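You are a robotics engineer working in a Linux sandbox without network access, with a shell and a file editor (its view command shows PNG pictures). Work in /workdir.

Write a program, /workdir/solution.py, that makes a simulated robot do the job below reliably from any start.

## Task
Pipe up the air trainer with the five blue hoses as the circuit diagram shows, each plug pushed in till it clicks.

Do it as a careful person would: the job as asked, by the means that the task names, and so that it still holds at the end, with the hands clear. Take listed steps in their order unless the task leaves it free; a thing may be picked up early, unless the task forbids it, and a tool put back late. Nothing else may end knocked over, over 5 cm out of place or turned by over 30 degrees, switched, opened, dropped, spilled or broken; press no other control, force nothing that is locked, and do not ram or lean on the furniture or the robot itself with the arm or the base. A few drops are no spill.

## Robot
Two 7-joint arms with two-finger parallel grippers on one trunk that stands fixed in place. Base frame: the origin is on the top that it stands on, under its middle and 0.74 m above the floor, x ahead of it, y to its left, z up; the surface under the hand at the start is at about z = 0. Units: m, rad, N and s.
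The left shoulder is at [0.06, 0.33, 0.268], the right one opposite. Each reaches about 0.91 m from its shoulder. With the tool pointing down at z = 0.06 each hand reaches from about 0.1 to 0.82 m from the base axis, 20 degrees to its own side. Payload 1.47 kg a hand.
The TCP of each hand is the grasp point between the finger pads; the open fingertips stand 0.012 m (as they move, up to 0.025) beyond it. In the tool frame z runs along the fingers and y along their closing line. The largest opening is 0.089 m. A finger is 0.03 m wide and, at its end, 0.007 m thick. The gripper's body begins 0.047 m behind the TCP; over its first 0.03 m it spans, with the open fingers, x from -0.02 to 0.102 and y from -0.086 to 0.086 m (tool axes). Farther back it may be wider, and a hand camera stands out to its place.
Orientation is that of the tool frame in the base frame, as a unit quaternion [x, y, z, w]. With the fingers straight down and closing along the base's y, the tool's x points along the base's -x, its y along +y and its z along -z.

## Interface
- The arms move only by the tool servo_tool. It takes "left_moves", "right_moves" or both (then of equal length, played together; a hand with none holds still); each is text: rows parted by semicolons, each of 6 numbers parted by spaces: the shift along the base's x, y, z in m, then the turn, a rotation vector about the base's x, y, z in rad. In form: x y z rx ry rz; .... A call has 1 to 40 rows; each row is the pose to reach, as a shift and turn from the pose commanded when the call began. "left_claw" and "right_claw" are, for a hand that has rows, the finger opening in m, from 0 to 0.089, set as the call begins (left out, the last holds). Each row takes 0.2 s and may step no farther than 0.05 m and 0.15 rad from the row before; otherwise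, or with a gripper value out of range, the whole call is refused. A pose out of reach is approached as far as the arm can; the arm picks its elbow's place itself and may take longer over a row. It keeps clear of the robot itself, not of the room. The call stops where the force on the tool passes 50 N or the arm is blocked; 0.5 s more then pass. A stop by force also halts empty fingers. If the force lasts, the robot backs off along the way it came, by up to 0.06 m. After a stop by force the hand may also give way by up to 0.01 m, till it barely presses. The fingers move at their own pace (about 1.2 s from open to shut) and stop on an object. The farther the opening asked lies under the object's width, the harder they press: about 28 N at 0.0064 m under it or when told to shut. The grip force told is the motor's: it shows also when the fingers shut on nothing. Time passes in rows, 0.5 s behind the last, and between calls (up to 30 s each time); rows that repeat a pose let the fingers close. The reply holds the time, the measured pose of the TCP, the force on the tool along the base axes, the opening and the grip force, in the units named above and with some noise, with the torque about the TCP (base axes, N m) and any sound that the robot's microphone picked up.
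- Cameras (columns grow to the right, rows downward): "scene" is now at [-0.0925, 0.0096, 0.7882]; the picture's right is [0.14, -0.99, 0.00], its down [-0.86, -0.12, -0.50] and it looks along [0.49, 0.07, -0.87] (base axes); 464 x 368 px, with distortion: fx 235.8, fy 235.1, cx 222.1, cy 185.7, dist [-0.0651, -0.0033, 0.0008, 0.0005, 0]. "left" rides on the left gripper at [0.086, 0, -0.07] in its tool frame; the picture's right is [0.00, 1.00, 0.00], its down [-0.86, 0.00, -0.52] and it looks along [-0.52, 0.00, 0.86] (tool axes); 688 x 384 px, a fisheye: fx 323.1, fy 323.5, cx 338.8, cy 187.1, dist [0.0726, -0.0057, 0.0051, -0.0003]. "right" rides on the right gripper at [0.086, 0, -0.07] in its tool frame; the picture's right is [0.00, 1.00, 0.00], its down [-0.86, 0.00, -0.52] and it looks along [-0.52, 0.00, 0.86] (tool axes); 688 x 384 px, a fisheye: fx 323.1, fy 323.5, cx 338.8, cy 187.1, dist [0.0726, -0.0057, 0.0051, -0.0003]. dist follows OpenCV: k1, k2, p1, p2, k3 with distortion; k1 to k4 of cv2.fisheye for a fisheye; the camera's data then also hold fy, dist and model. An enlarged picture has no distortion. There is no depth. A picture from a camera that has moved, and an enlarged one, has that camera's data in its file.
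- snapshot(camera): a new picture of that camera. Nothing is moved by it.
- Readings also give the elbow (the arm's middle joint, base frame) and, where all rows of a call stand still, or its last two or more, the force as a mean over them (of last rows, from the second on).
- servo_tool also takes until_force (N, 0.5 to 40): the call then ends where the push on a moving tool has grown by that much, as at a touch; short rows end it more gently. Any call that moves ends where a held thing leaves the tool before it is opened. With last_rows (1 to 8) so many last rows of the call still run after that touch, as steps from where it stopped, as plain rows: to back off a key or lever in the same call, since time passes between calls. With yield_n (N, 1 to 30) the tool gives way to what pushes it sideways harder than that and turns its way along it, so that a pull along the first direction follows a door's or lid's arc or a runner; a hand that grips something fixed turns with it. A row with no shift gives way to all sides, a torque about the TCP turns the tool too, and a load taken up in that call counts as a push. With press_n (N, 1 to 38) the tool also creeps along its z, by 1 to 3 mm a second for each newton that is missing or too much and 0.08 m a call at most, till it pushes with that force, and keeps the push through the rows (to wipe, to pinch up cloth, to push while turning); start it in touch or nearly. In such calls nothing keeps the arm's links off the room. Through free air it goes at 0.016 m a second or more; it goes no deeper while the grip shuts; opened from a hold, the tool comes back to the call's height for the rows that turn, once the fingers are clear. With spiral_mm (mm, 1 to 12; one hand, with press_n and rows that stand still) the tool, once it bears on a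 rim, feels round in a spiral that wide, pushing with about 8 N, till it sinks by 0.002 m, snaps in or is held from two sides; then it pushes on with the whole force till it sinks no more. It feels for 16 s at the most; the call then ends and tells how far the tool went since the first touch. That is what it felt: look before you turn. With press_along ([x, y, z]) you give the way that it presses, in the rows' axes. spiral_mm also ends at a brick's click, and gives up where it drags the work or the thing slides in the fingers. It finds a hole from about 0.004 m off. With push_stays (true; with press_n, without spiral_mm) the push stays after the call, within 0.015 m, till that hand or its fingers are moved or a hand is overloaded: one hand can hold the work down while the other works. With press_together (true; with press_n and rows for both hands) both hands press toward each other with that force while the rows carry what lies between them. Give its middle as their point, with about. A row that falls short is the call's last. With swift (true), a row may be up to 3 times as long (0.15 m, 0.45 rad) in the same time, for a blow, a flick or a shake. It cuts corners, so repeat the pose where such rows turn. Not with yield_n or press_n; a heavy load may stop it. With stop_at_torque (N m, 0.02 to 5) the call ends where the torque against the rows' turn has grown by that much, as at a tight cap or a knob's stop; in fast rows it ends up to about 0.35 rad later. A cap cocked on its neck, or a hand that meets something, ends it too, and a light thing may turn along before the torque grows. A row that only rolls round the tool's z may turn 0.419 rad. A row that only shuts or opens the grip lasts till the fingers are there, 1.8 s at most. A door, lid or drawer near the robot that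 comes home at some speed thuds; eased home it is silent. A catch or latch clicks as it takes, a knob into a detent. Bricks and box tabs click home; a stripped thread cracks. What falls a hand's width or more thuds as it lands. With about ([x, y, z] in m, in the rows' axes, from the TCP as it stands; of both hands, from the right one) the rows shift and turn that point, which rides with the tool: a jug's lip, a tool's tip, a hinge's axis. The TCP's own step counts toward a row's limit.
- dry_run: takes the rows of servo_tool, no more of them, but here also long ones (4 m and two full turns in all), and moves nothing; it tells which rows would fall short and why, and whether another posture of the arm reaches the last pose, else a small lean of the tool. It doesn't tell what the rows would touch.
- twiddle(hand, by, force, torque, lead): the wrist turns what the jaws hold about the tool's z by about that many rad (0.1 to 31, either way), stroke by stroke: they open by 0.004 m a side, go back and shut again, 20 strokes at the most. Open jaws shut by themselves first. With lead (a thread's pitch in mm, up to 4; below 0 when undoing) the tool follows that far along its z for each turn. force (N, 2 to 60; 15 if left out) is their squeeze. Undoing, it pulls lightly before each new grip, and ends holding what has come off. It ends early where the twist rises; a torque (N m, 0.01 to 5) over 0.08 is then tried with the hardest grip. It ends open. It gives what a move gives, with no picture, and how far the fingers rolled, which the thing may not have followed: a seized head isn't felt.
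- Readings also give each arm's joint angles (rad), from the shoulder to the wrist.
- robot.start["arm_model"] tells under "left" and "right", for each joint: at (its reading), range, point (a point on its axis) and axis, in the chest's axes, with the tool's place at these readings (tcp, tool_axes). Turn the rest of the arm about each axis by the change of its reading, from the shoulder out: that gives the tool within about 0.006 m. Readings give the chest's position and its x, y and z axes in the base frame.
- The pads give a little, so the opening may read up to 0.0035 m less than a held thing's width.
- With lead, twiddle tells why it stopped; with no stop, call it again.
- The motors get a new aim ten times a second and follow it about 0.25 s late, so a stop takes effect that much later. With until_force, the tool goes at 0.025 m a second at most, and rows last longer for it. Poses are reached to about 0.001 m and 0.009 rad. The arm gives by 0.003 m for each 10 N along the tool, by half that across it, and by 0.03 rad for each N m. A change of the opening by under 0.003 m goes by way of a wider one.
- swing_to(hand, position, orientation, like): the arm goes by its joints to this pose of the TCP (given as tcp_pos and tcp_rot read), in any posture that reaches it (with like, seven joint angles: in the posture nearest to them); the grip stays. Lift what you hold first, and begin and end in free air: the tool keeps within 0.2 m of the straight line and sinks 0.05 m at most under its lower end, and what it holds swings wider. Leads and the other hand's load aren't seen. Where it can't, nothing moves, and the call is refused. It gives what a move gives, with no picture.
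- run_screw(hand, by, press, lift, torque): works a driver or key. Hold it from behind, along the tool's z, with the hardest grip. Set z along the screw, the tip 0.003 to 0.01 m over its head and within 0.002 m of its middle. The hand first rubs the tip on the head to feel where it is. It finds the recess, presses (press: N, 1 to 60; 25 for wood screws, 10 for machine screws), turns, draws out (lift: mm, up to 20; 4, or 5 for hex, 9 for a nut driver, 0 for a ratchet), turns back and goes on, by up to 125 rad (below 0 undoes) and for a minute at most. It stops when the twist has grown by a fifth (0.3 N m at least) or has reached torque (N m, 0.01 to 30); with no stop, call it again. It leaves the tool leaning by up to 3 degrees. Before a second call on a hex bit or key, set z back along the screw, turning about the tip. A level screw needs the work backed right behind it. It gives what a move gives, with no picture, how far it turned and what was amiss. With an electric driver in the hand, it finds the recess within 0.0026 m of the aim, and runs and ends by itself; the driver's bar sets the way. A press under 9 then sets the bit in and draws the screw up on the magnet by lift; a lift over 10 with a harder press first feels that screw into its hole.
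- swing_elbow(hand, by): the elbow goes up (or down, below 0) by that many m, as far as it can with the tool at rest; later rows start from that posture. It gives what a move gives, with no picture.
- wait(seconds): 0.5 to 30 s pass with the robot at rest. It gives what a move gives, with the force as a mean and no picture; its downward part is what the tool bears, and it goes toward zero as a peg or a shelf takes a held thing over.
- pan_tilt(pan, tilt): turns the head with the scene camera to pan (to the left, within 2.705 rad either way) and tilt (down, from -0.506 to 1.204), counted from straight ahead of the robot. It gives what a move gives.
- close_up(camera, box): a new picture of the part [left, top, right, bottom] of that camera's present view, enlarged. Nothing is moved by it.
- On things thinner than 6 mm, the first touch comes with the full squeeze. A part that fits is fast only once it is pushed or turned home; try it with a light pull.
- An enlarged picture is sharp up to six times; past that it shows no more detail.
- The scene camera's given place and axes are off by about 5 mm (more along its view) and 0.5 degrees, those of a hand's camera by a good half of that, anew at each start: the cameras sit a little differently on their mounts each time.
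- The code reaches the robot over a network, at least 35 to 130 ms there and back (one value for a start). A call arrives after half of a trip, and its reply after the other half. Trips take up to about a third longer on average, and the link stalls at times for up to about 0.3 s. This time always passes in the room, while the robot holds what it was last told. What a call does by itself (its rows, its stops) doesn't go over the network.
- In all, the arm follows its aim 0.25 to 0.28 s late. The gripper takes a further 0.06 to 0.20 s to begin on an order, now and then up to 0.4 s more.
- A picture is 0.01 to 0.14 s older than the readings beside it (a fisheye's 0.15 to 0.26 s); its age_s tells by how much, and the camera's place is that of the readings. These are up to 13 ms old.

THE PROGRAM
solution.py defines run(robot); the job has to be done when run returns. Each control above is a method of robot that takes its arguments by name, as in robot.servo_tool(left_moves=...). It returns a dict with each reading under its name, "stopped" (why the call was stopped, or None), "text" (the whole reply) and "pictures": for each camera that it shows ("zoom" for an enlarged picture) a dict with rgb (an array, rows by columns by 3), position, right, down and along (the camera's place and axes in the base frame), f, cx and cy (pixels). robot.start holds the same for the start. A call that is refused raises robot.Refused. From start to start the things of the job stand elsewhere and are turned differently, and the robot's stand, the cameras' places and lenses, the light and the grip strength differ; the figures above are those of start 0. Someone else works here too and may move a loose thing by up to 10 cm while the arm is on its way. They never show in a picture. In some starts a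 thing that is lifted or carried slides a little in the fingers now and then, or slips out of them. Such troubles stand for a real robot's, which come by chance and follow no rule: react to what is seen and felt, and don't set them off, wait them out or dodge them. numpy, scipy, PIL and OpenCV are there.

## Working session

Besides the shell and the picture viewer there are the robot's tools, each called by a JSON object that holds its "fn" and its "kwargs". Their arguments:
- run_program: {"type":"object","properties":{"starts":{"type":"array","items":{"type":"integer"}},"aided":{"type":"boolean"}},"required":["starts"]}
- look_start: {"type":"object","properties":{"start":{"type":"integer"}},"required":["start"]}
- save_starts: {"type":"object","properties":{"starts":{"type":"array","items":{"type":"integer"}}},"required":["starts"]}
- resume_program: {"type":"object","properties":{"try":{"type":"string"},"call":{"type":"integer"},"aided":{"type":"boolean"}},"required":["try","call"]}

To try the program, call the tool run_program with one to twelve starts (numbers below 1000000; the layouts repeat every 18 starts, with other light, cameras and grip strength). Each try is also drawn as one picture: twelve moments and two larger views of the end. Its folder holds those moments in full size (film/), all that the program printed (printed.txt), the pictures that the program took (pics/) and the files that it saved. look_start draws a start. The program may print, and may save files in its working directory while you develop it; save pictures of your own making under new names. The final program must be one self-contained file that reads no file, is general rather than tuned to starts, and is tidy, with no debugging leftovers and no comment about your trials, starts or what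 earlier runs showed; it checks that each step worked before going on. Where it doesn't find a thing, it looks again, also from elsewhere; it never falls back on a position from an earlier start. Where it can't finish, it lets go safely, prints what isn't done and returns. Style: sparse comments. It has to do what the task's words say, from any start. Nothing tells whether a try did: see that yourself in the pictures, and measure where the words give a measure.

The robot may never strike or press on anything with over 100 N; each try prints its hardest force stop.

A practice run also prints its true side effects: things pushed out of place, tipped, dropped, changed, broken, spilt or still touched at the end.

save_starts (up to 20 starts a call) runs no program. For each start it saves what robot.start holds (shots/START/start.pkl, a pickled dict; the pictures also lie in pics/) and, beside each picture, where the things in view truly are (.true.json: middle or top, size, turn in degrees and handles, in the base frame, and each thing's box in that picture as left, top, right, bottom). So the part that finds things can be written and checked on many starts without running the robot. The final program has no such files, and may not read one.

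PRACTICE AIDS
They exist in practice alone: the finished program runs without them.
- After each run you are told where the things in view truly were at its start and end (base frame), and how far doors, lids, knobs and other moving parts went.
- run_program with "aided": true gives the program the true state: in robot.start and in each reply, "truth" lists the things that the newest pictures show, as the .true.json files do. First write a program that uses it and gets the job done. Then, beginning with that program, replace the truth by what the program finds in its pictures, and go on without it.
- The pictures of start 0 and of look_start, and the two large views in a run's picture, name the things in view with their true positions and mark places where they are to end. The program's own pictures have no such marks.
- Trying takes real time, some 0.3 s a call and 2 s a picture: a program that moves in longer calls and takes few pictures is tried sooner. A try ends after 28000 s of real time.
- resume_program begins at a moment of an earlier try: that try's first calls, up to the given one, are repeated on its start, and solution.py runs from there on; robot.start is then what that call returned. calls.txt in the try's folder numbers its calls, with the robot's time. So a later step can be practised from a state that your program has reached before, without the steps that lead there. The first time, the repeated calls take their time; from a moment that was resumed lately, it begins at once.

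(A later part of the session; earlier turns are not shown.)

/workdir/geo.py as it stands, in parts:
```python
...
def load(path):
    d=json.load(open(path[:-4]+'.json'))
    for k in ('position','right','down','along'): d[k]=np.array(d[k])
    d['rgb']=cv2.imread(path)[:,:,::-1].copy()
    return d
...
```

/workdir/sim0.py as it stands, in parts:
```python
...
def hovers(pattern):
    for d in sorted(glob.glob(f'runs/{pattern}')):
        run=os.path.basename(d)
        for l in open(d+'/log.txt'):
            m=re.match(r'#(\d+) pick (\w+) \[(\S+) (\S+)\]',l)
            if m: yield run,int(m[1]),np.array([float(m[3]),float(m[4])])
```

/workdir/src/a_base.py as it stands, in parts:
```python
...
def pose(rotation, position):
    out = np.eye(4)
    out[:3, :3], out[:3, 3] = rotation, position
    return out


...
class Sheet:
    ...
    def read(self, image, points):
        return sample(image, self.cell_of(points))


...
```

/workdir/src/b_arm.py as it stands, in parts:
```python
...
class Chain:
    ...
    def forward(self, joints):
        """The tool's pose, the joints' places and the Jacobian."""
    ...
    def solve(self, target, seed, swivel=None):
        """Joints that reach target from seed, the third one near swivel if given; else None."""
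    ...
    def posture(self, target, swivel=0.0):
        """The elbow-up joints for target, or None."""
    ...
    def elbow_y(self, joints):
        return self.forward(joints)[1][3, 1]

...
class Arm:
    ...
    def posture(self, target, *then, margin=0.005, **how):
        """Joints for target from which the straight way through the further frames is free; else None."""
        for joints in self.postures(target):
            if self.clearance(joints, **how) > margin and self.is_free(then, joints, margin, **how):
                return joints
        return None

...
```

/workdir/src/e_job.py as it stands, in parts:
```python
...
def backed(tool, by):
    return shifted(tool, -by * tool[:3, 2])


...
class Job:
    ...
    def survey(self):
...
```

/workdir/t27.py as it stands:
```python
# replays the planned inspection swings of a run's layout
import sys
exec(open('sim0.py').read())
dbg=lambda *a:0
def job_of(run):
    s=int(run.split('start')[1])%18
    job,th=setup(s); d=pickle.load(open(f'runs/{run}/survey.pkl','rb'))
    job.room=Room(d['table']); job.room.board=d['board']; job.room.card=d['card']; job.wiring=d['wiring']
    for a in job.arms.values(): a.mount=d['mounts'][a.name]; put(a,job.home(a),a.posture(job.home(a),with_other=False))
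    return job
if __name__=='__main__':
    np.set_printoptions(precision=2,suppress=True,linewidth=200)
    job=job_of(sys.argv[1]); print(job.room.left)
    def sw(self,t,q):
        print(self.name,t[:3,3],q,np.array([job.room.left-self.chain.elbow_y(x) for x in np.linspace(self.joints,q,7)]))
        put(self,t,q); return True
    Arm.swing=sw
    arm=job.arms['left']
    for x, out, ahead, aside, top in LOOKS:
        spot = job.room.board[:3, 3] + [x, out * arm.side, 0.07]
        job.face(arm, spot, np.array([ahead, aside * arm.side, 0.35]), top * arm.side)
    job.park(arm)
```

{"fn": "run_program", "kwargs": {"starts": [94,112,130,148,166,102,134,133,122,125,118,131]}}

```text
start 94: the program ran to its end; ended at 1156 s after 616 calls; force stops 0; side effects: none; picture: runs/038_start94/film.png
truly, at the start (base frame, m): air hose middle [0.408, 0.445, 0.003]; hose plug middle [0.308, 0.419, 0.006], turned -83.0 degrees; hose plug middle [0.304, 0.456, 0.006], turned -86.0 degrees; air hose middle [0.366, 0.394, 0.004]; hose plug middle [0.274, 0.344, 0.006], turned 109.0 degrees; hose plug middle [0.263, 0.378, 0.006], turned -69.0 degrees; air hose middle [0.234, -0.582, 0.004]; hose plug middle [0.14, -0.611, 0.006], turned 112.0 degrees; hose plug middle [0.127, -0.578, 0.006], turned -68.0 degrees; air hose middle [0.314, -0.533, 0.003]; hose plug middle [0.226, -0.59, 0.006], turned 114.0 degrees; hose plug middle [0.212, -0.557, 0.006], turned -67.0 degrees; air hose middle [0.491, -0.488, 0.003]; circuit diagram middle [0.551, -0.126, 0.133], turned -95.0 degrees; air trainer middle [0.284, -0.088, 0.029], turned -84.0 degrees; red air button middle [0.211, -0.155, 0.052], slid to -0.0 (shut 0.0, open 0.003)
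truly, at the end (base frame, m): air hose middle [0.348, -0.105, 0.087]; hose plug middle [0.351, -0.001, 0.066], turned -25.0 degrees; hose plug middle [0.291, -0.152, 0.066], turned 112.0 degrees; air hose middle [0.363, -0.171, 0.111]; hose plug middle [0.295, -0.202, 0.066], turned -144.0 degrees; hose plug middle [0.366, -0.15, 0.066], turned 79.0 degrees; air hose middle [0.217, -0.032, 0.072]; hose plug middle [0.221, 0.042, 0.066], turned 45.0 degrees; hose plug middle [0.205, -0.045, 0.066], turned 156.0 degrees; air hose middle [0.208, -0.031, 0.112]; hose plug middle [0.209, -0.09, 0.066], turned -144.0 degrees; hose plug middle [0.281, -0.053, 0.066], turned 87.0 degrees; air hose middle [0.271, -0.054, 0.098]; hose plug middle [0.271, 0.046, 0.066], turned 35.0 degrees; hose plug middle [0.286, -0.103, 0.066], turned 156.0 degrees; red air button middle [0.211, -0.155, 0.052], slid to -0.0 (shut 0.0, open 0.003)
truly, parts that move: red air button slides from 0 (shut) to 3 (open) mm: -0 at the start, -0 to -0 on the way, -0 at the end
All five hoses have clicked in at both ends.

start 112: the program ran to its end; ended at 1194 s after 622 calls; force stops 0; side effects: none; picture: runs/038_start112/film.png
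truly, at the start (base frame, m): air hose middle [0.408, 0.445, 0.003]; hose plug middle [0.308, 0.419, 0.006], turned -83.0 degrees; hose plug middle [0.304, 0.456, 0.006], turned -86.0 degrees; air hose middle [0.366, 0.394, 0.004]; hose plug middle [0.274, 0.344, 0.006], turned 109.0 degrees; hose plug middle [0.263, 0.378, 0.006], turned -69.0 degrees; air hose middle [0.234, -0.582, 0.004]; hose plug middle [0.14, -0.611, 0.006], turned 112.0 degrees; hose plug middle [0.127, -0.578, 0.006], turned -68.0 degrees; air hose middle [0.314, -0.533, 0.003]; hose plug middle [0.226, -0.59, 0.006], turned 114.0 degrees; hose plug middle [0.212, -0.557, 0.006], turned -67.0 degrees; air hose middle [0.491, -0.488, 0.003]; hose plug middle [0.5, -0.384, 0.006], turned -15.0 degrees; hose plug middle [0.535, -0.393, 0.006], turned 165.0 degrees; circuit diagram middle [0.551, -0.126, 0.133], turned -95.0 degrees
truly, at the end (base frame, m): air hose middle [0.308, -0.057, 0.089]; hose plug middle [0.291, -0.152, 0.066], turned 112.0 degrees; hose plug middle [0.351, -0.001, 0.066], turned 35.0 degrees; air hose middle [0.325, -0.202, 0.069]; hose plug middle [0.366, -0.15, 0.066], turned 100.0 degrees; hose plug middle [0.295, -0.202, 0.066], turned 66.0 degrees; air hose middle [0.218, -0.03, 0.072]; hose plug middle [0.221, 0.042, 0.066], turned 45.0 degrees; hose plug middle [0.205, -0.045, 0.066], turned 152.0 degrees; air hose middle [0.207, -0.032, 0.113]; hose plug middle [0.209, -0.09, 0.066], turned -144.0 degrees; hose plug middle [0.281, -0.053, 0.066], turned 87.0 degrees; air hose middle [0.297, -0.023, 0.081]; hose plug middle [0.271, 0.047, 0.066], turned -146.0 degrees; hose plug middle [0.286, -0.103, 0.066], turned 65.0 degrees; red air button middle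 [0.211, -0.155, 0.052], slid to -0.0 (shut 0.0, open 0.003)
truly, parts that move: red air button slides from 0 (shut) to 3 (open) mm: -0 at the start, -0 to -0 on the way, -0 at the end
Trying again: the left fingers missed the hose at [0.43 0.38].
All five hoses have clicked in at both ends.

start 130: the program ran to its end; ended at 1350 s after 663 calls; force stops 0; side effects: none; picture: runs/038_start130/film.png
truly, at the start (base frame, m): air hose middle [0.409, 0.445, 0.003]; hose plug middle [0.308, 0.419, 0.006], turned -83.0 degrees; hose plug middle [0.304, 0.456, 0.006], turned -86.0 degrees; air hose middle [0.366, 0.394, 0.004]; hose plug middle [0.274, 0.344, 0.006], turned 109.0 degrees; hose plug middle [0.263, 0.378, 0.006], turned -69.0 degrees; air hose middle [0.233, -0.582, 0.004]; hose plug middle [0.14, -0.611, 0.006], turned 112.0 degrees; hose plug middle [0.126, -0.578, 0.006], turned -68.0 degrees; air hose middle [0.313, -0.533, 0.003]; hose plug middle [0.226, -0.59, 0.006], turned 114.0 degrees; hose plug middle [0.212, -0.557, 0.006], turned -67.0 degrees; air hose middle [0.491, -0.488, 0.003]; circuit diagram middle [0.551, -0.127, 0.133], turned -95.0 degrees; air trainer middle [0.284, -0.088, 0.029], turned -84.0 degrees; red air button middle [0.21, -0.155, 0.052], slid to -0.0 (shut 0.0, open 0.003)
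truly, at the end (base frame, m): air hose middle [0.315, -0.07, 0.073]; hose plug middle [0.291, -0.152, 0.066], turned 111.0 degrees; hose plug middle [0.351, -0.001, 0.066], turned 66.0 degrees; air hose middle [0.326, -0.202, 0.069]; hose plug middle [0.366, -0.15, 0.066], turned 101.0 degrees; hose plug middle [0.295, -0.202, 0.066], turned 65.0 degrees; air hose middle [0.218, -0.032, 0.072]; hose plug middle [0.221, 0.042, 0.066], turned 45.0 degrees; hose plug middle [0.205, -0.045, 0.066], turned 155.0 degrees; air hose middle [0.208, -0.031, 0.111]; hose plug middle [0.209, -0.09, 0.066], turned -144.0 degrees; hose plug middle [0.281, -0.053, 0.066], turned 87.0 degrees; air hose middle [0.293, -0.02, 0.073]; hose plug middle [0.286, -0.103, 0.066], turned -87.0 degrees; hose plug middle [0.271, 0.047, 0.066], turned 34.0 degrees; red air button middle [0.21, -0.155, 0.052], slid to -0.0 (shut 0.0, open 0.003)
truly, parts that move: red air button slides from 0 (shut) to 3 (open) mm: -0 at the start, -0 to -0 on the way, -0 at the end
Trying again: the left fingers missed the hose at [0.37 0.37].
All five hoses have clicked in at both ends.

start 148: the program ran to its end; ended at 1358 s after 697 calls; force stops 0; side effects: none; picture: runs/038_start148/film.png
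truly, at the start (base frame, m): air hose middle [0.409, 0.445, 0.003]; hose plug middle [0.308, 0.419, 0.006], turned -83.0 degrees; hose plug middle [0.304, 0.456, 0.006], turned -86.0 degrees; air hose middle [0.366, 0.394, 0.004]; hose plug middle [0.274, 0.344, 0.006], turned 109.0 degrees; hose plug middle [0.263, 0.378, 0.006], turned -69.0 degrees; air hose middle [0.233, -0.582, 0.004]; hose plug middle [0.14, -0.611, 0.006], turned 112.0 degrees; hose plug middle [0.126, -0.578, 0.006], turned -68.0 degrees; air hose middle [0.313, -0.533, 0.003]; hose plug middle [0.226, -0.59, 0.006], turned 114.0 degrees; hose plug middle [0.212, -0.557, 0.006], turned -67.0 degrees; air hose middle [0.491, -0.488, 0.003]; hose plug middle [0.5, -0.384, 0.006], turned -15.0 degrees; circuit diagram middle [0.551, -0.127, 0.133], turned -95.0 degrees; air trainer middle [0.284, -0.088, 0.029], turned -84.0 degrees
truly, at the end (base frame, m): air hose middle [0.313, -0.058, 0.084]; hose plug middle [0.291, -0.152, 0.066], turned 112.0 degrees; hose plug middle [0.351, -0.001, 0.066], turned 35.0 degrees; air hose middle [0.326, -0.201, 0.07]; hose plug middle [0.295, -0.202, 0.066], turned -144.0 degrees; hose plug middle [0.366, -0.15, 0.066], turned -80.0 degrees; air hose middle [0.232, 0.002, 0.075]; hose plug middle [0.205, -0.045, 0.066], turned -147.0 degrees; hose plug middle [0.221, 0.042, 0.066], turned 45.0 degrees; air hose middle [0.246, -0.05, 0.095]; hose plug middle [0.281, -0.053, 0.066], turned 86.0 degrees; hose plug middle [0.209, -0.09, 0.066], turned -170.0 degrees; air hose middle [0.294, -0.02, 0.071]; hose plug middle [0.286, -0.103, 0.066], turned -85.0 degrees; hose plug middle [0.271, 0.047, 0.066], turned 34.0 degrees; red air button middle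 [0.211, -0.155, 0.052], slid to -0.0 (shut 0.0, open 0.003)
truly, parts that move: red air button slides from 0 (shut) to 3 (open) mm: -0 at the start, -0 to -0 on the way, -0 at the end
Trying again: the left fingers missed the hose at [0.39 0.36].
Trying again: the left fingers missed the hose at [0.45 0.3 ].
Trying again: the left fingers missed the hose at [0.45 0.31].
Trying again: the left hand ended 0.018 m and 0.02 rad short (stopped in row 9 (left hand): the arm was blocked (forearm on something outside); the commanded pose is now the measured one).
All five hoses have clicked in at both ends.

start 166: the program ran to its end; ended at 1484 s after 742 calls; force stops 0; side effects: none; picture: runs/038_start166/film.png
truly, at the start (base frame, m): air hose middle [0.409, 0.445, 0.003]; hose plug middle [0.308, 0.419, 0.006], turned -83.0 degrees; hose plug middle [0.304, 0.456, 0.006], turned -86.0 degrees; air hose middle [0.366, 0.394, 0.004]; hose plug middle [0.274, 0.344, 0.006], turned 109.0 degrees; hose plug middle [0.263, 0.378, 0.006], turned -69.0 degrees; air hose middle [0.233, -0.582, 0.004]; hose plug middle [0.14, -0.611, 0.006], turned 112.0 degrees; hose plug middle [0.126, -0.578, 0.006], turned -68.0 degrees; air hose middle [0.313, -0.533, 0.003]; hose plug middle [0.226, -0.59, 0.006], turned 114.0 degrees; hose plug middle [0.212, -0.557, 0.006], turned -67.0 degrees; air hose middle [0.491, -0.488, 0.003]; circuit diagram middle [0.551, -0.127, 0.133], turned -95.0 degrees; air trainer middle [0.284, -0.088, 0.029], turned -84.0 degrees; red air button middle [0.21, -0.155, 0.052], slid to -0.0 (shut 0.0, open 0.003)
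truly, at the end (base frame, m): air hose middle [0.348, -0.085, 0.082]; hose plug middle [0.291, -0.153, 0.066], turned 117.0 degrees; hose plug middle [0.351, -0.001, 0.066], turned 128.0 degrees; air hose middle [0.311, -0.215, 0.077]; hose plug middle [0.296, -0.202, 0.066], turned -39.0 degrees; hose plug middle [0.366, -0.15, 0.066], turned 105.0 degrees; air hose middle [0.217, -0.031, 0.072]; hose plug middle [0.221, 0.042, 0.066], turned 45.0 degrees; hose plug middle [0.205, -0.045, 0.066], turned 156.0 degrees; air hose middle [0.22, -0.041, 0.101]; hose plug middle [0.281, -0.053, 0.066], turned 87.0 degrees; hose plug middle [0.209, -0.09, 0.066], turned 157.0 degrees; air hose middle [0.27, -0.054, 0.098]; hose plug middle [0.271, 0.046, 0.066], turned 34.0 degrees; hose plug middle [0.286, -0.103, 0.066], turned 153.0 degrees; red air button middle [0.211, -0.155, 0.052], slid to -0.0 (shut 0.0, open 0.003)
truly, parts that move: red air button slides from 0 (shut) to 3 (open) mm: -0 at the start, -0 to -0 on the way, -0 at the end
Trying again: the left fingers missed the hose at [0.48 0.44].
Trying again: the left hand ended 0.222 m and 0.01 rad short (stopped in row 8 (left hand): the held thing left the tool; the commanded pose is now the measured one).
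Trying again: the left hand ended 0.203 m and 0.01 rad short (stopped in row 9 (left hand): the held thing left the tool; the commanded pose is now the measured one).
Trying again: the left hand ended 0.037 m and 0.01 rad short (stopped in row 4 (left hand): the arm was blocked (forearm on something outside); the commanded pose is now the measured one).
All five hoses have clicked in at both ends.

start 102: the program ran to its end; ended at 1059 s after 538 calls; force stops 0; side effects: none; picture: runs/038_start102/film.png
truly, at the start (base frame, m): air hose middle [0.463, 0.453, 0.003]; hose plug middle [0.359, 0.461, 0.006], turned 76.0 degrees; hose plug middle [0.368, 0.496, 0.006], turned -105.0 degrees; air hose middle [0.37, 0.394, 0.003]; hose plug middle [0.269, 0.419, 0.006], turned 67.0 degrees; hose plug middle [0.283, 0.452, 0.006], turned -114.0 degrees; air hose middle [0.291, -0.494, 0.005]; hose plug middle [0.186, -0.515, 0.006], turned -88.0 degrees; hose plug middle [0.194, -0.436, 0.006], turned -111.0 degrees; air hose middle [0.281, -0.531, 0.003]; hose plug middle [0.211, -0.605, 0.006], turned 121.0 degrees; hose plug middle [0.178, -0.568, 0.006], turned -61.0 degrees; air hose middle [0.569, -0.502, 0.003]; hose plug middle [0.504, -0.421, 0.006], turned 29.0 degrees; hose plug middle [0.535, -0.404, 0.006], turned -151.0 degrees; air trainer middle [0.327, -0.03, 0.029], turned -105.0 degrees
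truly, at the end (base frame, m): air hose middle [0.309, -0.159, 0.081]; hose plug middle [0.381, -0.117, 0.066], turned -40.0 degrees; hose plug middle [0.297, -0.141, 0.066], turned 134.0 degrees; air hose middle [0.368, -0.027, 0.074]; hose plug middle [0.421, 0.028, 0.066], turned -135.0 degrees; hose plug middle [0.31, -0.092, 0.066], turned -80.0 degrees; air hose middle [0.367, 0.036, 0.085]; hose plug middle [0.323, -0.044, 0.066], turned -111.0 degrees; hose plug middle [0.363, 0.101, 0.066], turned 51.0 degrees; air hose middle [0.275, 0.11, 0.07]; hose plug middle [0.314, 0.114, 0.066], turned 47.0 degrees; hose plug middle [0.268, 0.038, 0.066], turned 106.0 degrees; air hose middle [0.281, 0.038, 0.085]; hose plug middle [0.336, 0.004, 0.066], turned 69.0 degrees; hose plug middle [0.256, -0.005, 0.066], turned 136.0 degrees
truly, parts that move: red air button slides from 0 (shut) to 3 (open) mm: -0 at the start, -0 to -0 on the way, -0 at the end
Trying again: the left arm was stopped (stopped (left hand): the held thing left the tool; the commanded pose is now the measured one).
All five hoses have clicked in at both ends.

start 134: the program ran to its end; ended at 1094 s after 538 calls; force stops 0; side effects: none; picture: runs/038_start134/film.png
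truly, at the start (base frame, m): air hose middle [0.397, 0.512, 0.003]; hose plug middle [0.293, 0.511, 0.006], turned -101.0 degrees; hose plug middle [0.299, 0.547, 0.006], turned -100.0 degrees; air hose middle [0.25, 0.499, 0.003]; air hose middle [0.232, -0.457, 0.003]; hose plug middle [0.13, -0.475, 0.006], turned 90.0 degrees; hose plug middle [0.13, -0.439, 0.006], turned -90.0 degrees; air hose middle [0.377, -0.591, 0.003]; hose plug middle [0.273, -0.588, 0.006], turned 78.0 degrees; hose plug middle [0.281, -0.552, 0.006], turned 79.0 degrees; air hose middle [0.432, -0.411, 0.003]; hose plug middle [0.441, -0.307, 0.006], turned -15.0 degrees; hose plug middle [0.476, -0.317, 0.006], turned 165.0 degrees; circuit diagram middle [0.503, 0.025, 0.133], turned -85.0 degrees; air trainer middle [0.219, 0.036, 0.029], turned -82.0 degrees; red air button middle [0.147, -0.034, 0.052], slid to -0.0 (shut 0.0, open 0.003)
truly, at the end (base frame, m): air hose middle [0.268, 0.027, 0.082]; hose plug middle [0.283, 0.125, 0.066], turned -53.0 degrees; hose plug middle [0.227, -0.029, 0.066], turned 122.0 degrees; air hose middle [0.223, -0.061, 0.086]; hose plug middle [0.302, -0.024, 0.066], turned -69.0 degrees; hose plug middle [0.234, -0.078, 0.066], turned 156.0 degrees; air hose middle [0.215, 0.076, 0.087]; hose plug middle [0.221, 0.021, 0.066], turned -53.0 degrees; hose plug middle [0.201, 0.17, 0.066], turned -141.0 degrees; air hose middle [0.146, 0.075, 0.082]; hose plug middle [0.151, 0.163, 0.066], turned 45.0 degrees; hose plug middle [0.138, 0.075, 0.066], turned 161.0 degrees; air hose middle [0.187, 0.074, 0.083]; hose plug middle [0.214, 0.071, 0.066], turned 63.0 degrees; hose plug middle [0.144, 0.031, 0.066], turned 158.0 degrees
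truly, parts that move: red air button slides from 0 (shut) to 3 (open) mm: -0 at the start, -0 to -0 on the way, -0 at the end
All five hoses have clicked in at both ends.

start 133: the program ran to its end; ended at 1211 s after 577 calls; force stops 0; side effects: none; picture: runs/038_start133/film.png
truly, at the start (base frame, m): air hose middle [0.221, 0.47, 0.003]; hose plug middle [0.128, 0.518, 0.006], turned 55.0 degrees; hose plug middle [0.15, 0.547, 0.006], turned 52.0 degrees; air hose middle [0.273, 0.466, 0.005]; hose plug middle [0.18, 0.424, 0.006], turned -75.0 degrees; hose plug middle [0.167, 0.454, 0.006], turned 90.0 degrees; air hose middle [0.184, -0.449, 0.003]; air hose middle [0.185, -0.579, 0.003]; air hose middle [0.461, -0.398, 0.003]; hose plug middle [0.453, -0.295, 0.006], turned -5.0 degrees; hose plug middle [0.489, -0.298, 0.006], turned 174.0 degrees; circuit diagram middle [0.503, -0.039, 0.133], turned -88.0 degrees
truly, at the end (base frame, m): air hose middle [0.201, -0.124, 0.078]; hose plug middle [0.269, -0.074, 0.066], turned -69.0 degrees; hose plug middle [0.187, -0.106, 0.066], turned 139.0 degrees; air hose middle [0.246, 0.027, 0.076]; hose plug middle [0.196, -0.056, 0.066], turned 116.0 degrees; hose plug middle [0.294, 0.074, 0.066], turned 50.0 degrees; air hose middle [0.234, 0.064, 0.079]; hose plug middle [0.204, -0.007, 0.066], turned -129.0 degrees; hose plug middle [0.23, 0.141, 0.066], turned 34.0 degrees; air hose middle [0.145, 0.07, 0.088]; hose plug middle [0.18, 0.149, 0.066], turned 27.0 degrees; hose plug middle [0.142, 0.07, 0.066], turned 141.0 degrees; air hose middle [0.19, 0.057, 0.101]; hose plug middle [0.134, 0.025, 0.066], turned -36.0 degrees; hose plug middle [0.213, 0.042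, 0.066], turned -115.0 degrees
truly, parts that move: red air button slides from 0 (shut) to 3 (open) mm: -0 at the start, -0 to -0 on the way, -0 at the end
All five hoses have clicked in at both ends.

start 122: the program ran to its end; ended at 1098 s after 573 calls; force stops 0; side effects: none; picture: runs/038_start122/film.png
truly, at the start (base frame, m): air hose middle [0.337, 0.362, 0.003]; hose plug middle [0.239, 0.397, 0.006], turned 61.0 degrees; hose plug middle [0.257, 0.428, 0.006], turned -119.0 degrees; air hose middle [0.517, 0.363, 0.003]; hose plug middle [0.414, 0.343, 0.007], turned -140.0 degrees; hose plug middle [0.414, 0.38, 0.006], turned -90.0 degrees; air hose middle [0.334, -0.597, 0.004]; hose plug middle [0.23, -0.619, 0.006], turned 86.0 degrees; hose plug middle [0.232, -0.583, 0.006], turned -94.0 degrees; air hose middle [0.415, -0.616, 0.003]; hose plug middle [0.331, -0.676, 0.006], turned 116.0 degrees; hose plug middle [0.315, -0.643, 0.006], turned -63.0 degrees; air hose middle [0.546, -0.438, 0.003]; hose plug middle [0.513, -0.339, 0.006], turned 9.0 degrees; hose plug middle [0.548, -0.333, 0.006], turned -172.0 degrees; circuit diagram middle [0.616, -0.058, 0.133], turned -89.0 degrees
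truly, at the end (base frame, m): air hose middle [0.344, -0.252, 0.068]; hose plug middle [0.314, -0.255, 0.066], turned -144.0 degrees; hose plug middle [0.386, -0.204, 0.066], turned -41.0 degrees; air hose middle [0.368, -0.159, 0.086]; hose plug middle [0.311, -0.205, 0.066], turned -63.0 degrees; hose plug middle [0.374, -0.055, 0.066], turned 154.0 degrees; air hose middle [0.261, -0.042, 0.079]; hose plug middle [0.227, -0.096, 0.066], turned -87.0 degrees; hose plug middle [0.246, -0.009, 0.066], turned 39.0 degrees; air hose middle [0.294, -0.104, 0.098]; hose plug middle [0.296, -0.006, 0.066], turned 56.0 degrees; hose plug middle [0.307, -0.155, 0.066], turned 151.0 degrees; air hose middle [0.23, -0.082, 0.112]; hose plug middle [0.231, -0.141, 0.066], turned -146.0 degrees; hose plug middle [0.303, -0.105, 0.066], turned 93.0 degrees; red air button middle [0.231, -0.206, 0.052], slid to -0.0 (shut 0.0, open 0.003)
truly, parts that move: red air button slides from 0 (shut) to 3 (open) mm: -0 at the start, -0 to -0 on the way, -0 at the end
All five hoses have clicked in at both ends.

start 125: the program ran to its end; ended at 1215 s after 605 calls; force stops 0; side effects: none; picture: runs/038_start125/film.png
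truly, at the start (base frame, m): air hose middle [0.335, 0.557, 0.003]; hose plug middle [0.241, 0.513, 0.006], turned -76.0 degrees; hose plug middle [0.231, 0.548, 0.006], turned -75.0 degrees; air hose middle [0.253, 0.492, 0.003]; hose plug middle [0.168, 0.49, 0.006], turned 113.0 degrees; hose plug middle [0.154, 0.523, 0.006], turned -66.0 degrees; air hose middle [0.228, -0.409, 0.003]; hose plug middle [0.131, -0.447, 0.006], turned 101.0 degrees; hose plug middle [0.124, -0.411, 0.006], turned -79.0 degrees; air hose middle [0.37, -0.532, 0.003]; hose plug middle [0.277, -0.58, 0.006], turned 107.0 degrees; hose plug middle [0.266, -0.545, 0.006], turned -73.0 degrees; air hose middle [0.475, -0.406, 0.003]; hose plug middle [0.456, -0.304, 0.006], turned 1.0 degrees; hose plug middle [0.492, -0.303, 0.006], turned -180.0 degrees
truly, at the end (base frame, m): air hose middle [0.219, -0.013, 0.091]; hose plug middle [0.263, 0.042, 0.066], turned -146.0 degrees; hose plug middle [0.2, -0.109, 0.066], turned -63.0 degrees; air hose middle [0.267, -0.148, 0.088]; hose plug middle [0.275, -0.108, 0.066], turned 135.0 degrees; hose plug middle [0.204, -0.158, 0.066], turned 32.0 degrees; air hose middle [0.199, 0.008, 0.074]; hose plug middle [0.183, 0.091, 0.066], turned 50.0 degrees; hose plug middle [0.195, -0.059, 0.066], turned 95.0 degrees; air hose middle [0.074, 0.063, 0.105]; hose plug middle [0.115, 0.0, 0.066], turned -145.0 degrees; hose plug middle [0.134, 0.087, 0.066], turned 102.0 degrees; air hose middle [0.145, -0.022, 0.087]; hose plug middle [0.192, -0.009, 0.066], turned 63.0 degrees; hose plug middle [0.119, -0.045, 0.066], turned 156.0 degrees
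truly, parts that move: red air button slides from 0 (shut) to 3 (open) mm: -0 at the start, -0 to -0 on the way, -0 at the end
All five hoses have clicked in at both ends.

start 118: the program ran to its end; ended at 1012 s after 504 calls; force stops 0; side effects: none; picture: runs/038_start118/film.png
truly, at the start (base frame, m): air hose middle [0.472, 0.588, 0.004]; hose plug middle [0.372, 0.562, 0.006], turned -79.0 degrees; hose plug middle [0.368, 0.597, 0.006], turned -85.0 degrees; air hose middle [0.37, 0.542, 0.003]; hose plug middle [0.277, 0.497, 0.006], turned 106.0 degrees; hose plug middle [0.267, 0.532, 0.006], turned -74.0 degrees; air hose middle [0.415, -0.361, 0.003]; hose plug middle [0.34, -0.434, 0.006], turned 125.0 degrees; hose plug middle [0.32, -0.404, 0.006], turned -56.0 degrees; air hose middle [0.327, -0.47, 0.003]; hose plug middle [0.243, -0.52, 0.006], turned 127.0 degrees; hose plug middle [0.222, -0.491, 0.006], turned -54.0 degrees; air hose middle [0.546, -0.398, 0.003]; hose plug middle [0.51, -0.3, 0.006], turned 10.0 degrees; hose plug middle [0.546, -0.294, 0.006], turned -170.0 degrees; red air button middle [0.249, -0.029, 0.052], slid to -0.0 (shut 0.0, open 0.003)
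truly, at the end (base frame, m): air hose middle [0.367, -0.068, 0.08]; hose plug middle [0.401, 0.004, 0.066], turned -75.0 degrees; hose plug middle [0.341, -0.06, 0.066], turned -164.0 degrees; air hose middle [0.334, 0.078, 0.071]; hose plug middle [0.359, 0.149, 0.067], turned -160.0 degrees; hose plug middle [0.327, -0.012, 0.066], turned -62.0 degrees; air hose middle [0.233, 0.099, 0.106]; hose plug middle [0.236, 0.035, 0.066], turned -134.0 degrees; hose plug middle [0.299, 0.084, 0.066], turned 53.0 degrees; air hose middle [0.295, 0.087, 0.089]; hose plug middle [0.271, 0.18, 0.066], turned 34.0 degrees; hose plug middle [0.313, 0.036, 0.066], turned 105.0 degrees; air hose middle [0.241, 0.129, 0.069]; hose plug middle [0.223, 0.078, 0.066], turned -75.0 degrees; hose plug middle [0.223, 0.166, 0.066], turned 51.0 degrees
truly, parts that move: red air button slides from 0 (shut) to 3 (open) mm: -0 at the start, -0 to -0 on the way, -0 at the end
All five hoses have clicked in at both ends.

start 131: the program ran to its end; ended at 1237 s after 605 calls; force stops 0; side effects: none; picture: runs/038_start131/film.png
truly, at the start (base frame, m): air hose middle [0.438, 0.543, 0.003]; hose plug middle [0.335, 0.527, 0.006], turned 89.0 degrees; hose plug middle [0.335, 0.563, 0.006], turned -91.0 degrees; air hose middle [0.421, 0.468, 0.003]; hose plug middle [0.32, 0.444, 0.006], turned 94.0 degrees; hose plug middle [0.318, 0.48, 0.006], turned -86.0 degrees; air hose middle [0.233, -0.552, 0.003]; hose plug middle [0.13, -0.538, 0.006], turned 72.0 degrees; hose plug middle [0.141, -0.503, 0.006], turned -108.0 degrees; air hose middle [0.415, -0.599, 0.002]; hose plug middle [0.315, -0.585, 0.006], turned 80.0 degrees; hose plug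 middle [0.32, -0.548, 0.006], turned 72.0 degrees; air hose middle [0.52, -0.367, 0.003]; hose plug middle [0.497, -0.265, 0.006], turned 3.0 degrees; hose plug middle [0.533, -0.264, 0.006], turned -178.0 degrees; circuit diagram middle [0.56, -0.001, 0.133], turned -91.0 degrees
truly, at the end (base frame, m): air hose middle [0.235, -0.189, 0.093]; hose plug middle [0.214, -0.161, 0.066], turned -107.0 degrees; hose plug middle [0.299, -0.14, 0.066], turned 139.0 degrees; air hose middle [0.306, -0.089, 0.087]; hose plug middle [0.229, -0.113, 0.067], turned -46.0 degrees; hose plug middle [0.344, 0.003, 0.066], turned 132.0 degrees; air hose middle [0.295, 0.019, 0.094]; hose plug middle [0.289, 0.078, 0.066], turned -124.0 degrees; hose plug middle [0.244, -0.066, 0.066], turned 72.0 degrees; air hose middle [0.199, 0.092, 0.077]; hose plug middle [0.241, 0.092, 0.066], turned 52.0 degrees; hose plug middle [0.192, 0.019, 0.066], turned 58.0 degrees; air hose middle [0.204, 0.02, 0.089]; hose plug middle [0.259, -0.018, 0.066], turned 75.0 degrees; hose plug middle [0.178, -0.024, 0.066], turned 134.0 degrees
truly, parts that move: red air button slides from 0 (shut) to 3 (open) mm: -0 at the start, -0 to -0 on the way, -0 at the end
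All five hoses have clicked in at both ends.
```

```bash
cd /workdir; for s in 148 166; do echo "== $s"; python3 -c "
import pickle; print(pickle.load(open('runs/038_start$s/survey.pkl','rb'))['table'])"; grep -B7 -A3 "TROUBLE.*blocked" runs/038_start$s/log.txt | cut -c1-230; done; echo; grep -B4 "missed the hose" runs/038_*/log.txt | grep -E "pick|pinch|stopped" | sed -E 's/runs\/038_start//; s/\/log.txt//' | cut -c1-220; grep -h -E "ELBOW" runs/038_*/log.txt | cut -c1-200 | head; grep -c DETOUR runs/038_*/log.txt | xargs
```

```text
== 148
[np.float64(-0.12200000000000005), np.float64(0.6779999999999999), np.float64(-0.72), np.float64(0.47600000000000003)]
#522 TROUBLE the left fingers missed the hose at [0.45 0.31]
#528 track 0.8923 [0. 0.] 0.
#531 scan right 0 ()
#537 scan left 146 (([0.2737 0.3512], 171, 69, 0), ([0.2924 0.3745], 161, 69, 0))
#537 pinch Loose left [0.4501 0.3065 0.0248] [0. 0. -1.] 0.1916
#542 picked 0.0031 0.0013 [-0.38 0.0978 1.2] F [-0.8 0. 0.2] [0.03 0. 0.] wall 0.0991 clear 0.0271 Q [-2.02 -0.32 2.14 2.52 0.56 0.52 0.63]
#544     servo_tool 1083.8 stopped in row 9 (left hand): the arm was blocked (forearm on somethin ()
#544 TROUBLE the left hand ended 0.018 m and 0.02 rad short (stopped in row 9 (left hand): the arm was blocked (forearm on something outside); the commanded pose i
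#544 refused swing_to it found no way there; nothing moved
#549 lane [0.44 0.2723 0.] 330. 0.09
#562 track 0.8929 [0. 0.] 0.
== 166
[np.float64(-0.12200000000000005), np.float64(0.6739999999999999), np.float64(-0.712), np.float64(0.484)]
#565 insert cylinder A left [0.3407 -0.3415 6.4949] [-2.8 3.9 14.4] Q [0.73 0.27 -0. 2.09 0.3 1.05 0.64] [0.12 0.22 0.]
#573 track 0.9172 [0. 0.] 0.
#576 scan right 0 ()
#580 scan left 151 (([0.266 0.3791], -165, 69, 0), ([0.2748 0.3457], -164, 69, 0))
#580 pinch Loose left [0.4371 0.4082 0.0248] [0. 0. -1.] 0.2015
#585 picked 0.0029 0.0024 [-1.606 0.7758 1.5] F [0.1 -1. -0.5] [0.02 -0.01 -0.02] wall 0.0801 clear 0.0167 Q [-2.26 -0.3 2.12 2.54 0.52 0.51 -1.58]
#590     servo_tool 1187.8 stopped in row 4 (left hand): the arm was blocked (forearm on somethin ()
#590 TROUBLE the left hand ended 0.037 m and 0.01 rad short (stopped in row 4 (left hand): the arm was blocked (forearm on something outside); the commanded pose i
#596 lane [0.35 0.2722 0.] 30. 0.09
#609 track 0.9172 [0. 0.] 0.
#612 scan right 0 ()

112-#459 pinch Loose left [0.4339 0.3783 0.0248] [0. 0. -1.] 0.1668
112-#462     servo_tool 892.1 stopped in row 2 (left hand): the arm was blocked (forearm on somethin ()
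112-#462 picked 0. 0.0279 [-1.2901 1.656 27.8] F [0. -0.9 -0.5] [0.01 0.01 -0.03] wall -0.0165 clear -0.0179 Q [-1.33 0.1 1.18 2.59 -0.2 0.52 -2.28]
130-#491 pinch Loose left [0.3719 0.3658 0.0282] [-0.2941 -0.029 -0.9553] 0.1046
130-#494     servo_tool 1011.5 stopped in row 1 (left hand): the arm was blocked (forearm on somethin ()
130-#494 picked 0. 0.0521 [14.9026 4.9428 49.648] F [0.4 0.5 0.] [-0.03 -0.02 0.03] wall -0.0173 clear -0.016 Q [-1.44 0.08 1.33 2.46 -0.13 0.96 0.09]
148-#481 pinch Loose left [0.3868 0.3575 0.0248] [0. 0. -1.] 0.1127
148-#484     servo_tool 951.9 stopped in row 4 (left hand): the force on the tool changed by as much ()
148-#485     servo_tool 953.4 stopped in row 5 (left hand): the force on the tool changed by as much ()
148-#486 picked 0.0002 0.0038 [-0.915 0.1482 3.7] F [-0.1 -0.2 0.2] [-0.02 0.01 0.03] wall 0.0102 clear 0.0103 Q [-0.34 -0.01 0.26 2.76 0.01 0.4 -0.06]
148-#501 pinch Loose left [0.4466 0.3036 0.0248] [0. 0. -1.] 0.1866
148-#504     servo_tool 996.2 stopped in row 2 (left hand): the arm was blocked (forearm on somethin ()
148-#504 picked 0. 0.0351 [1.1751 2.7107 35.] F [0.5 -0.1 0.] [0.02 -0.04 0.] wall -0.0255 clear -0.0294 Q [-1.21 0.16 1.24 2.54 -0.31 0.57 -2.12]
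148-#519 pinch Loose left [0.4498 0.3075 0.0248] [0. 0. -1.] 0.1916
148-#522     servo_tool 1036.9 stopped in row 2 (left hand): the arm was blocked (forearm on somethin ()
148-#522 picked 0. 0.0379 [1.482 2.3537 37.8] F [0.2 1.1 -1.1] [-0.01 0.02 -0.01] wall -0.0173 clear -0.0195 Q [-1.11 0.13 1.15 2.52 -0.26 0.58 -1.88]
166-#328 pinch Loose left [0.4808 0.4441 0.0282] [0.1103 0.2742 -0.9553] 0.1863
166-#331     servo_tool 645. stopped in row 1 (left hand): the arm was blocked (forearm on somethin ()
166-#331 picked 0. 0.0658 [-6.9132 -16.0568 63.448] F [-0.5 0.6 0.1] [0. 0.01 0.01] wall -0.0141 clear -0.0138 Q [-1.49 0.09 1.33 2.49 -0.7 0.58 -1.54]
#263 ELBOW right 0.0265 [1.2202 -0.823 -1.0336 2.1526 -0.683 1.5106 1.9886] [1.15 -0.74 -1.018 2.161 -0.616 1.456 1.929] 1.1099
#52 ELBOW right 0.0799 [-2.9843 -0.8093 0.2368 0.932 0.926 2.9271 1.3523] [-2.44 -0.696 0.478 1.058 0.668 2.635 1.798] 0.8344
runs/038_start102/log.txt:0 runs/038_start112/log.txt:1 runs/038_start118/log.txt:0 runs/038_start122/log.txt:1 runs/038_start125/log.txt:0 runs/038_start130/log.txt:5 runs/038_start131/log.txt:1 runs/038_start133/log.txt:0 runs/038_start134/log.txt:0 runs/038_start148/log.txt:2 runs/038_start166/log.txt:3 runs/038_start94/log.txt:6
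```

```bash
cd /workdir; ls runs/*/drift.pkl; cat t25.py | head -30 | cut -c1-200; cat > t32.py <<'EOF'
__name__='x'
exec(open('t27.py').read())
np.set_printoptions(precision=2,suppress=True,linewidth=200)
cases=[(112,[0.4339,0.3783,0.0248],[-1.33,0.1,1.18,2.59,-0.2,0.52,-2.28]),
(130,[0.3719,0.3658,0.0282],[-1.44,0.08,1.33,2.46,-0.13,0.96,0.09]),
(148,[0.3868,0.3575,0.0248],[-0.34,-0.01,0.26,2.76,0.01,0.4,-0.06]),
(148,[0.4466,0.3036,0.0248],[-1.21,0.16,1.24,2.54,-0.31,0.57,-2.12]),
(148,[0.4498,0.3075,0.0248],[-1.11,0.13,1.15,2.52,-0.26,0.58,-1.88]),
(166,[0.4808,0.4441,0.0282],[-1.49,0.09,1.33,2.49,-0.7,0.58,-1.54]),
(148,[0.4501,0.3065,0.0248],[-2.02,-0.32,2.14,2.52,0.56,0.52,0.63]),
(166,[0.4371,0.4082,0.0248],[-2.26,-0.3,2.12,2.54,0.52,0.51,-1.58])]
for s,p,q in cases:
    job=job_of(f'038_start{s}'); arm=job.arms['left']; q=np.array(q)
    T=arm.chain.forward(q)[0]; tool=pose(T[:3,:3],p)
    g=arm.posture(backed(tool,0.08),tool,margin=0)
    if g is None: print(s,'none'); continue
    e=arm.chain.solve(T,g)
    print(s,round(job.room.left,3),'plan',g,round(arm.chain.elbow_y(g),3),'pred',e,round(arm.chain.elbow_y(e),3),'real',q,round(arm.chain.elbow_y(q),3))
print(arm.chain.limits.T, arm.chain.axes, arm.chain.points, arm.chain.zero)
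EOF
python3 t32.py
```

```text
runs/030_start36/drift.pkl
# crops round a port in saved inspection views
import sys
exec(open('sim0.py').read())
d=pickle.load(open(sys.argv[1],'rb')); names=sys.argv[2:]
views=[View(p,c) for p,c in d['views']]
th=Thicket(views); ports=dict(zip(PORTS,port_points(d['board'])))
rows=[]
for n in names:
    print(n, th.trace(plug_top(ports[n]),UP,0.015)[1].round(2))
    row=[]
    for v in views:
        uv=v.project(ports[n]+UP*0.02); k=3
        M=np.array([[k,0,70-uv[0]*k],[0,k,70-uv[1]*k]])
        im=cv2.warpAffine(v.rgb,M,(140,140),flags=cv2.INTER_CUBIC)
        for p,c in ((ports[n],(255,0,0)),(plug_top(ports[n]),(255,255,0))):
            q=(M@[*v.project(p),1]).astype(int); cv2.circle(im,tuple(map(int,q)),1,c,-1)
        row.append(im)
    rows.append(np.hstack(row))
Image.fromarray(np.vstack(rows)).save('tmp/a.png')
112 0.48 plan [-1.31 -0.28  1.2   2.54  0.38  0.74 -2.71] 0.258 pred [-2.06 -0.1   1.96  2.59  0.18  0.52 -2.56] 0.309 real [-1.33  0.1   1.18  2.59 -0.2   0.52 -2.28] 0.366
130 0.476 plan [-1.56 -0.2   1.46  2.41  0.19  1.05 -0.16] 0.276 pred [-1.81 -0.15  1.7   2.46  0.14  0.96 -0.13] 0.292 real [-1.44  0.08  1.33  2.46 -0.13  0.96  0.09] 0.359
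148 0.476 plan [-0.35 -0.27  0.27  2.7   0.11  0.71 -0.14] 0.307 pred [-0.38 -0.01  0.3   2.76  0.01  0.4  -0.06] 0.333 real [-0.34 -0.01  0.26  2.76  0.01  0.4  -0.06] 0.333
148 0.476 plan [-1.24 -0.27  1.32  2.5   0.37  0.74 -2.61] 0.252 pred [-1.92 -0.12  1.99  2.55  0.18  0.55 -2.48] 0.293 real [-1.21  0.16  1.24  2.54 -0.31  0.57 -2.12] 0.372
148 0.476 plan [-1.25 -0.25  1.33  2.5   0.33  0.73 -2.31] 0.257 pred [-1.99 -0.11  2.06  2.52  0.14  0.57 -2.17] 0.297 real [-1.11  0.13  1.15  2.52 -0.26  0.58 -1.88] 0.362
166 0.484 plan [-1.49 -0.13  1.37  2.53 -0.32  0.52 -1.81] 0.298 pred [-1.98 -0.06  1.82  2.51 -0.46  0.5  -1.71] 0.321 real [-1.49  0.09  1.33  2.49 -0.7   0.58 -1.54] 0.364
148 0.476 plan [-1.27 -0.23  1.34  2.48  0.32  0.74  0.8 ] 0.264 pred [-2.02 -0.32  2.14  2.52  0.55  0.52  0.63] 0.243 real [-2.02 -0.32  2.14  2.52  0.56  0.52  0.63] 0.242
166 0.484 plan [-1.51 -0.27  1.32  2.5   0.37  0.75 -1.47] 0.262 pred [-2.14 -0.38  2.01  2.53  0.67  0.56 -1.69] 0.245 real [-2.26 -0.3   2.12  2.54  0.52  0.51 -1.58] 0.271
[[-2.98 -1.95 -2.98  0.02 -2.98 -1.59 -2.98]
 [ 2.98  1.99  2.98  3.09  2.98  3.04  2.98]] [[ 0.    0.   -1.  ]
 [ 0.35  0.94  0.  ]
 [-0.26  0.1  -0.96]
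 [ 0.63  0.77 -0.1 ]
 [-0.71  0.63  0.31]
 [ 0.66  0.75 -0.  ]
 [-0.    0.    1.  ]] [[ 0.06  0.33  0.27]
 [ 0.06  0.33  0.27]
 [ 0.14  0.3   0.55]
 [ 0.18  0.27  0.53]
 [ 0.44  0.04  0.5 ]
 [ 0.44  0.04  0.5 ]
 [ 0.5  -0.01  0.41]] [ 0.35  0.29  0.35  1.61 -0.1   1.26 -2.42]
```

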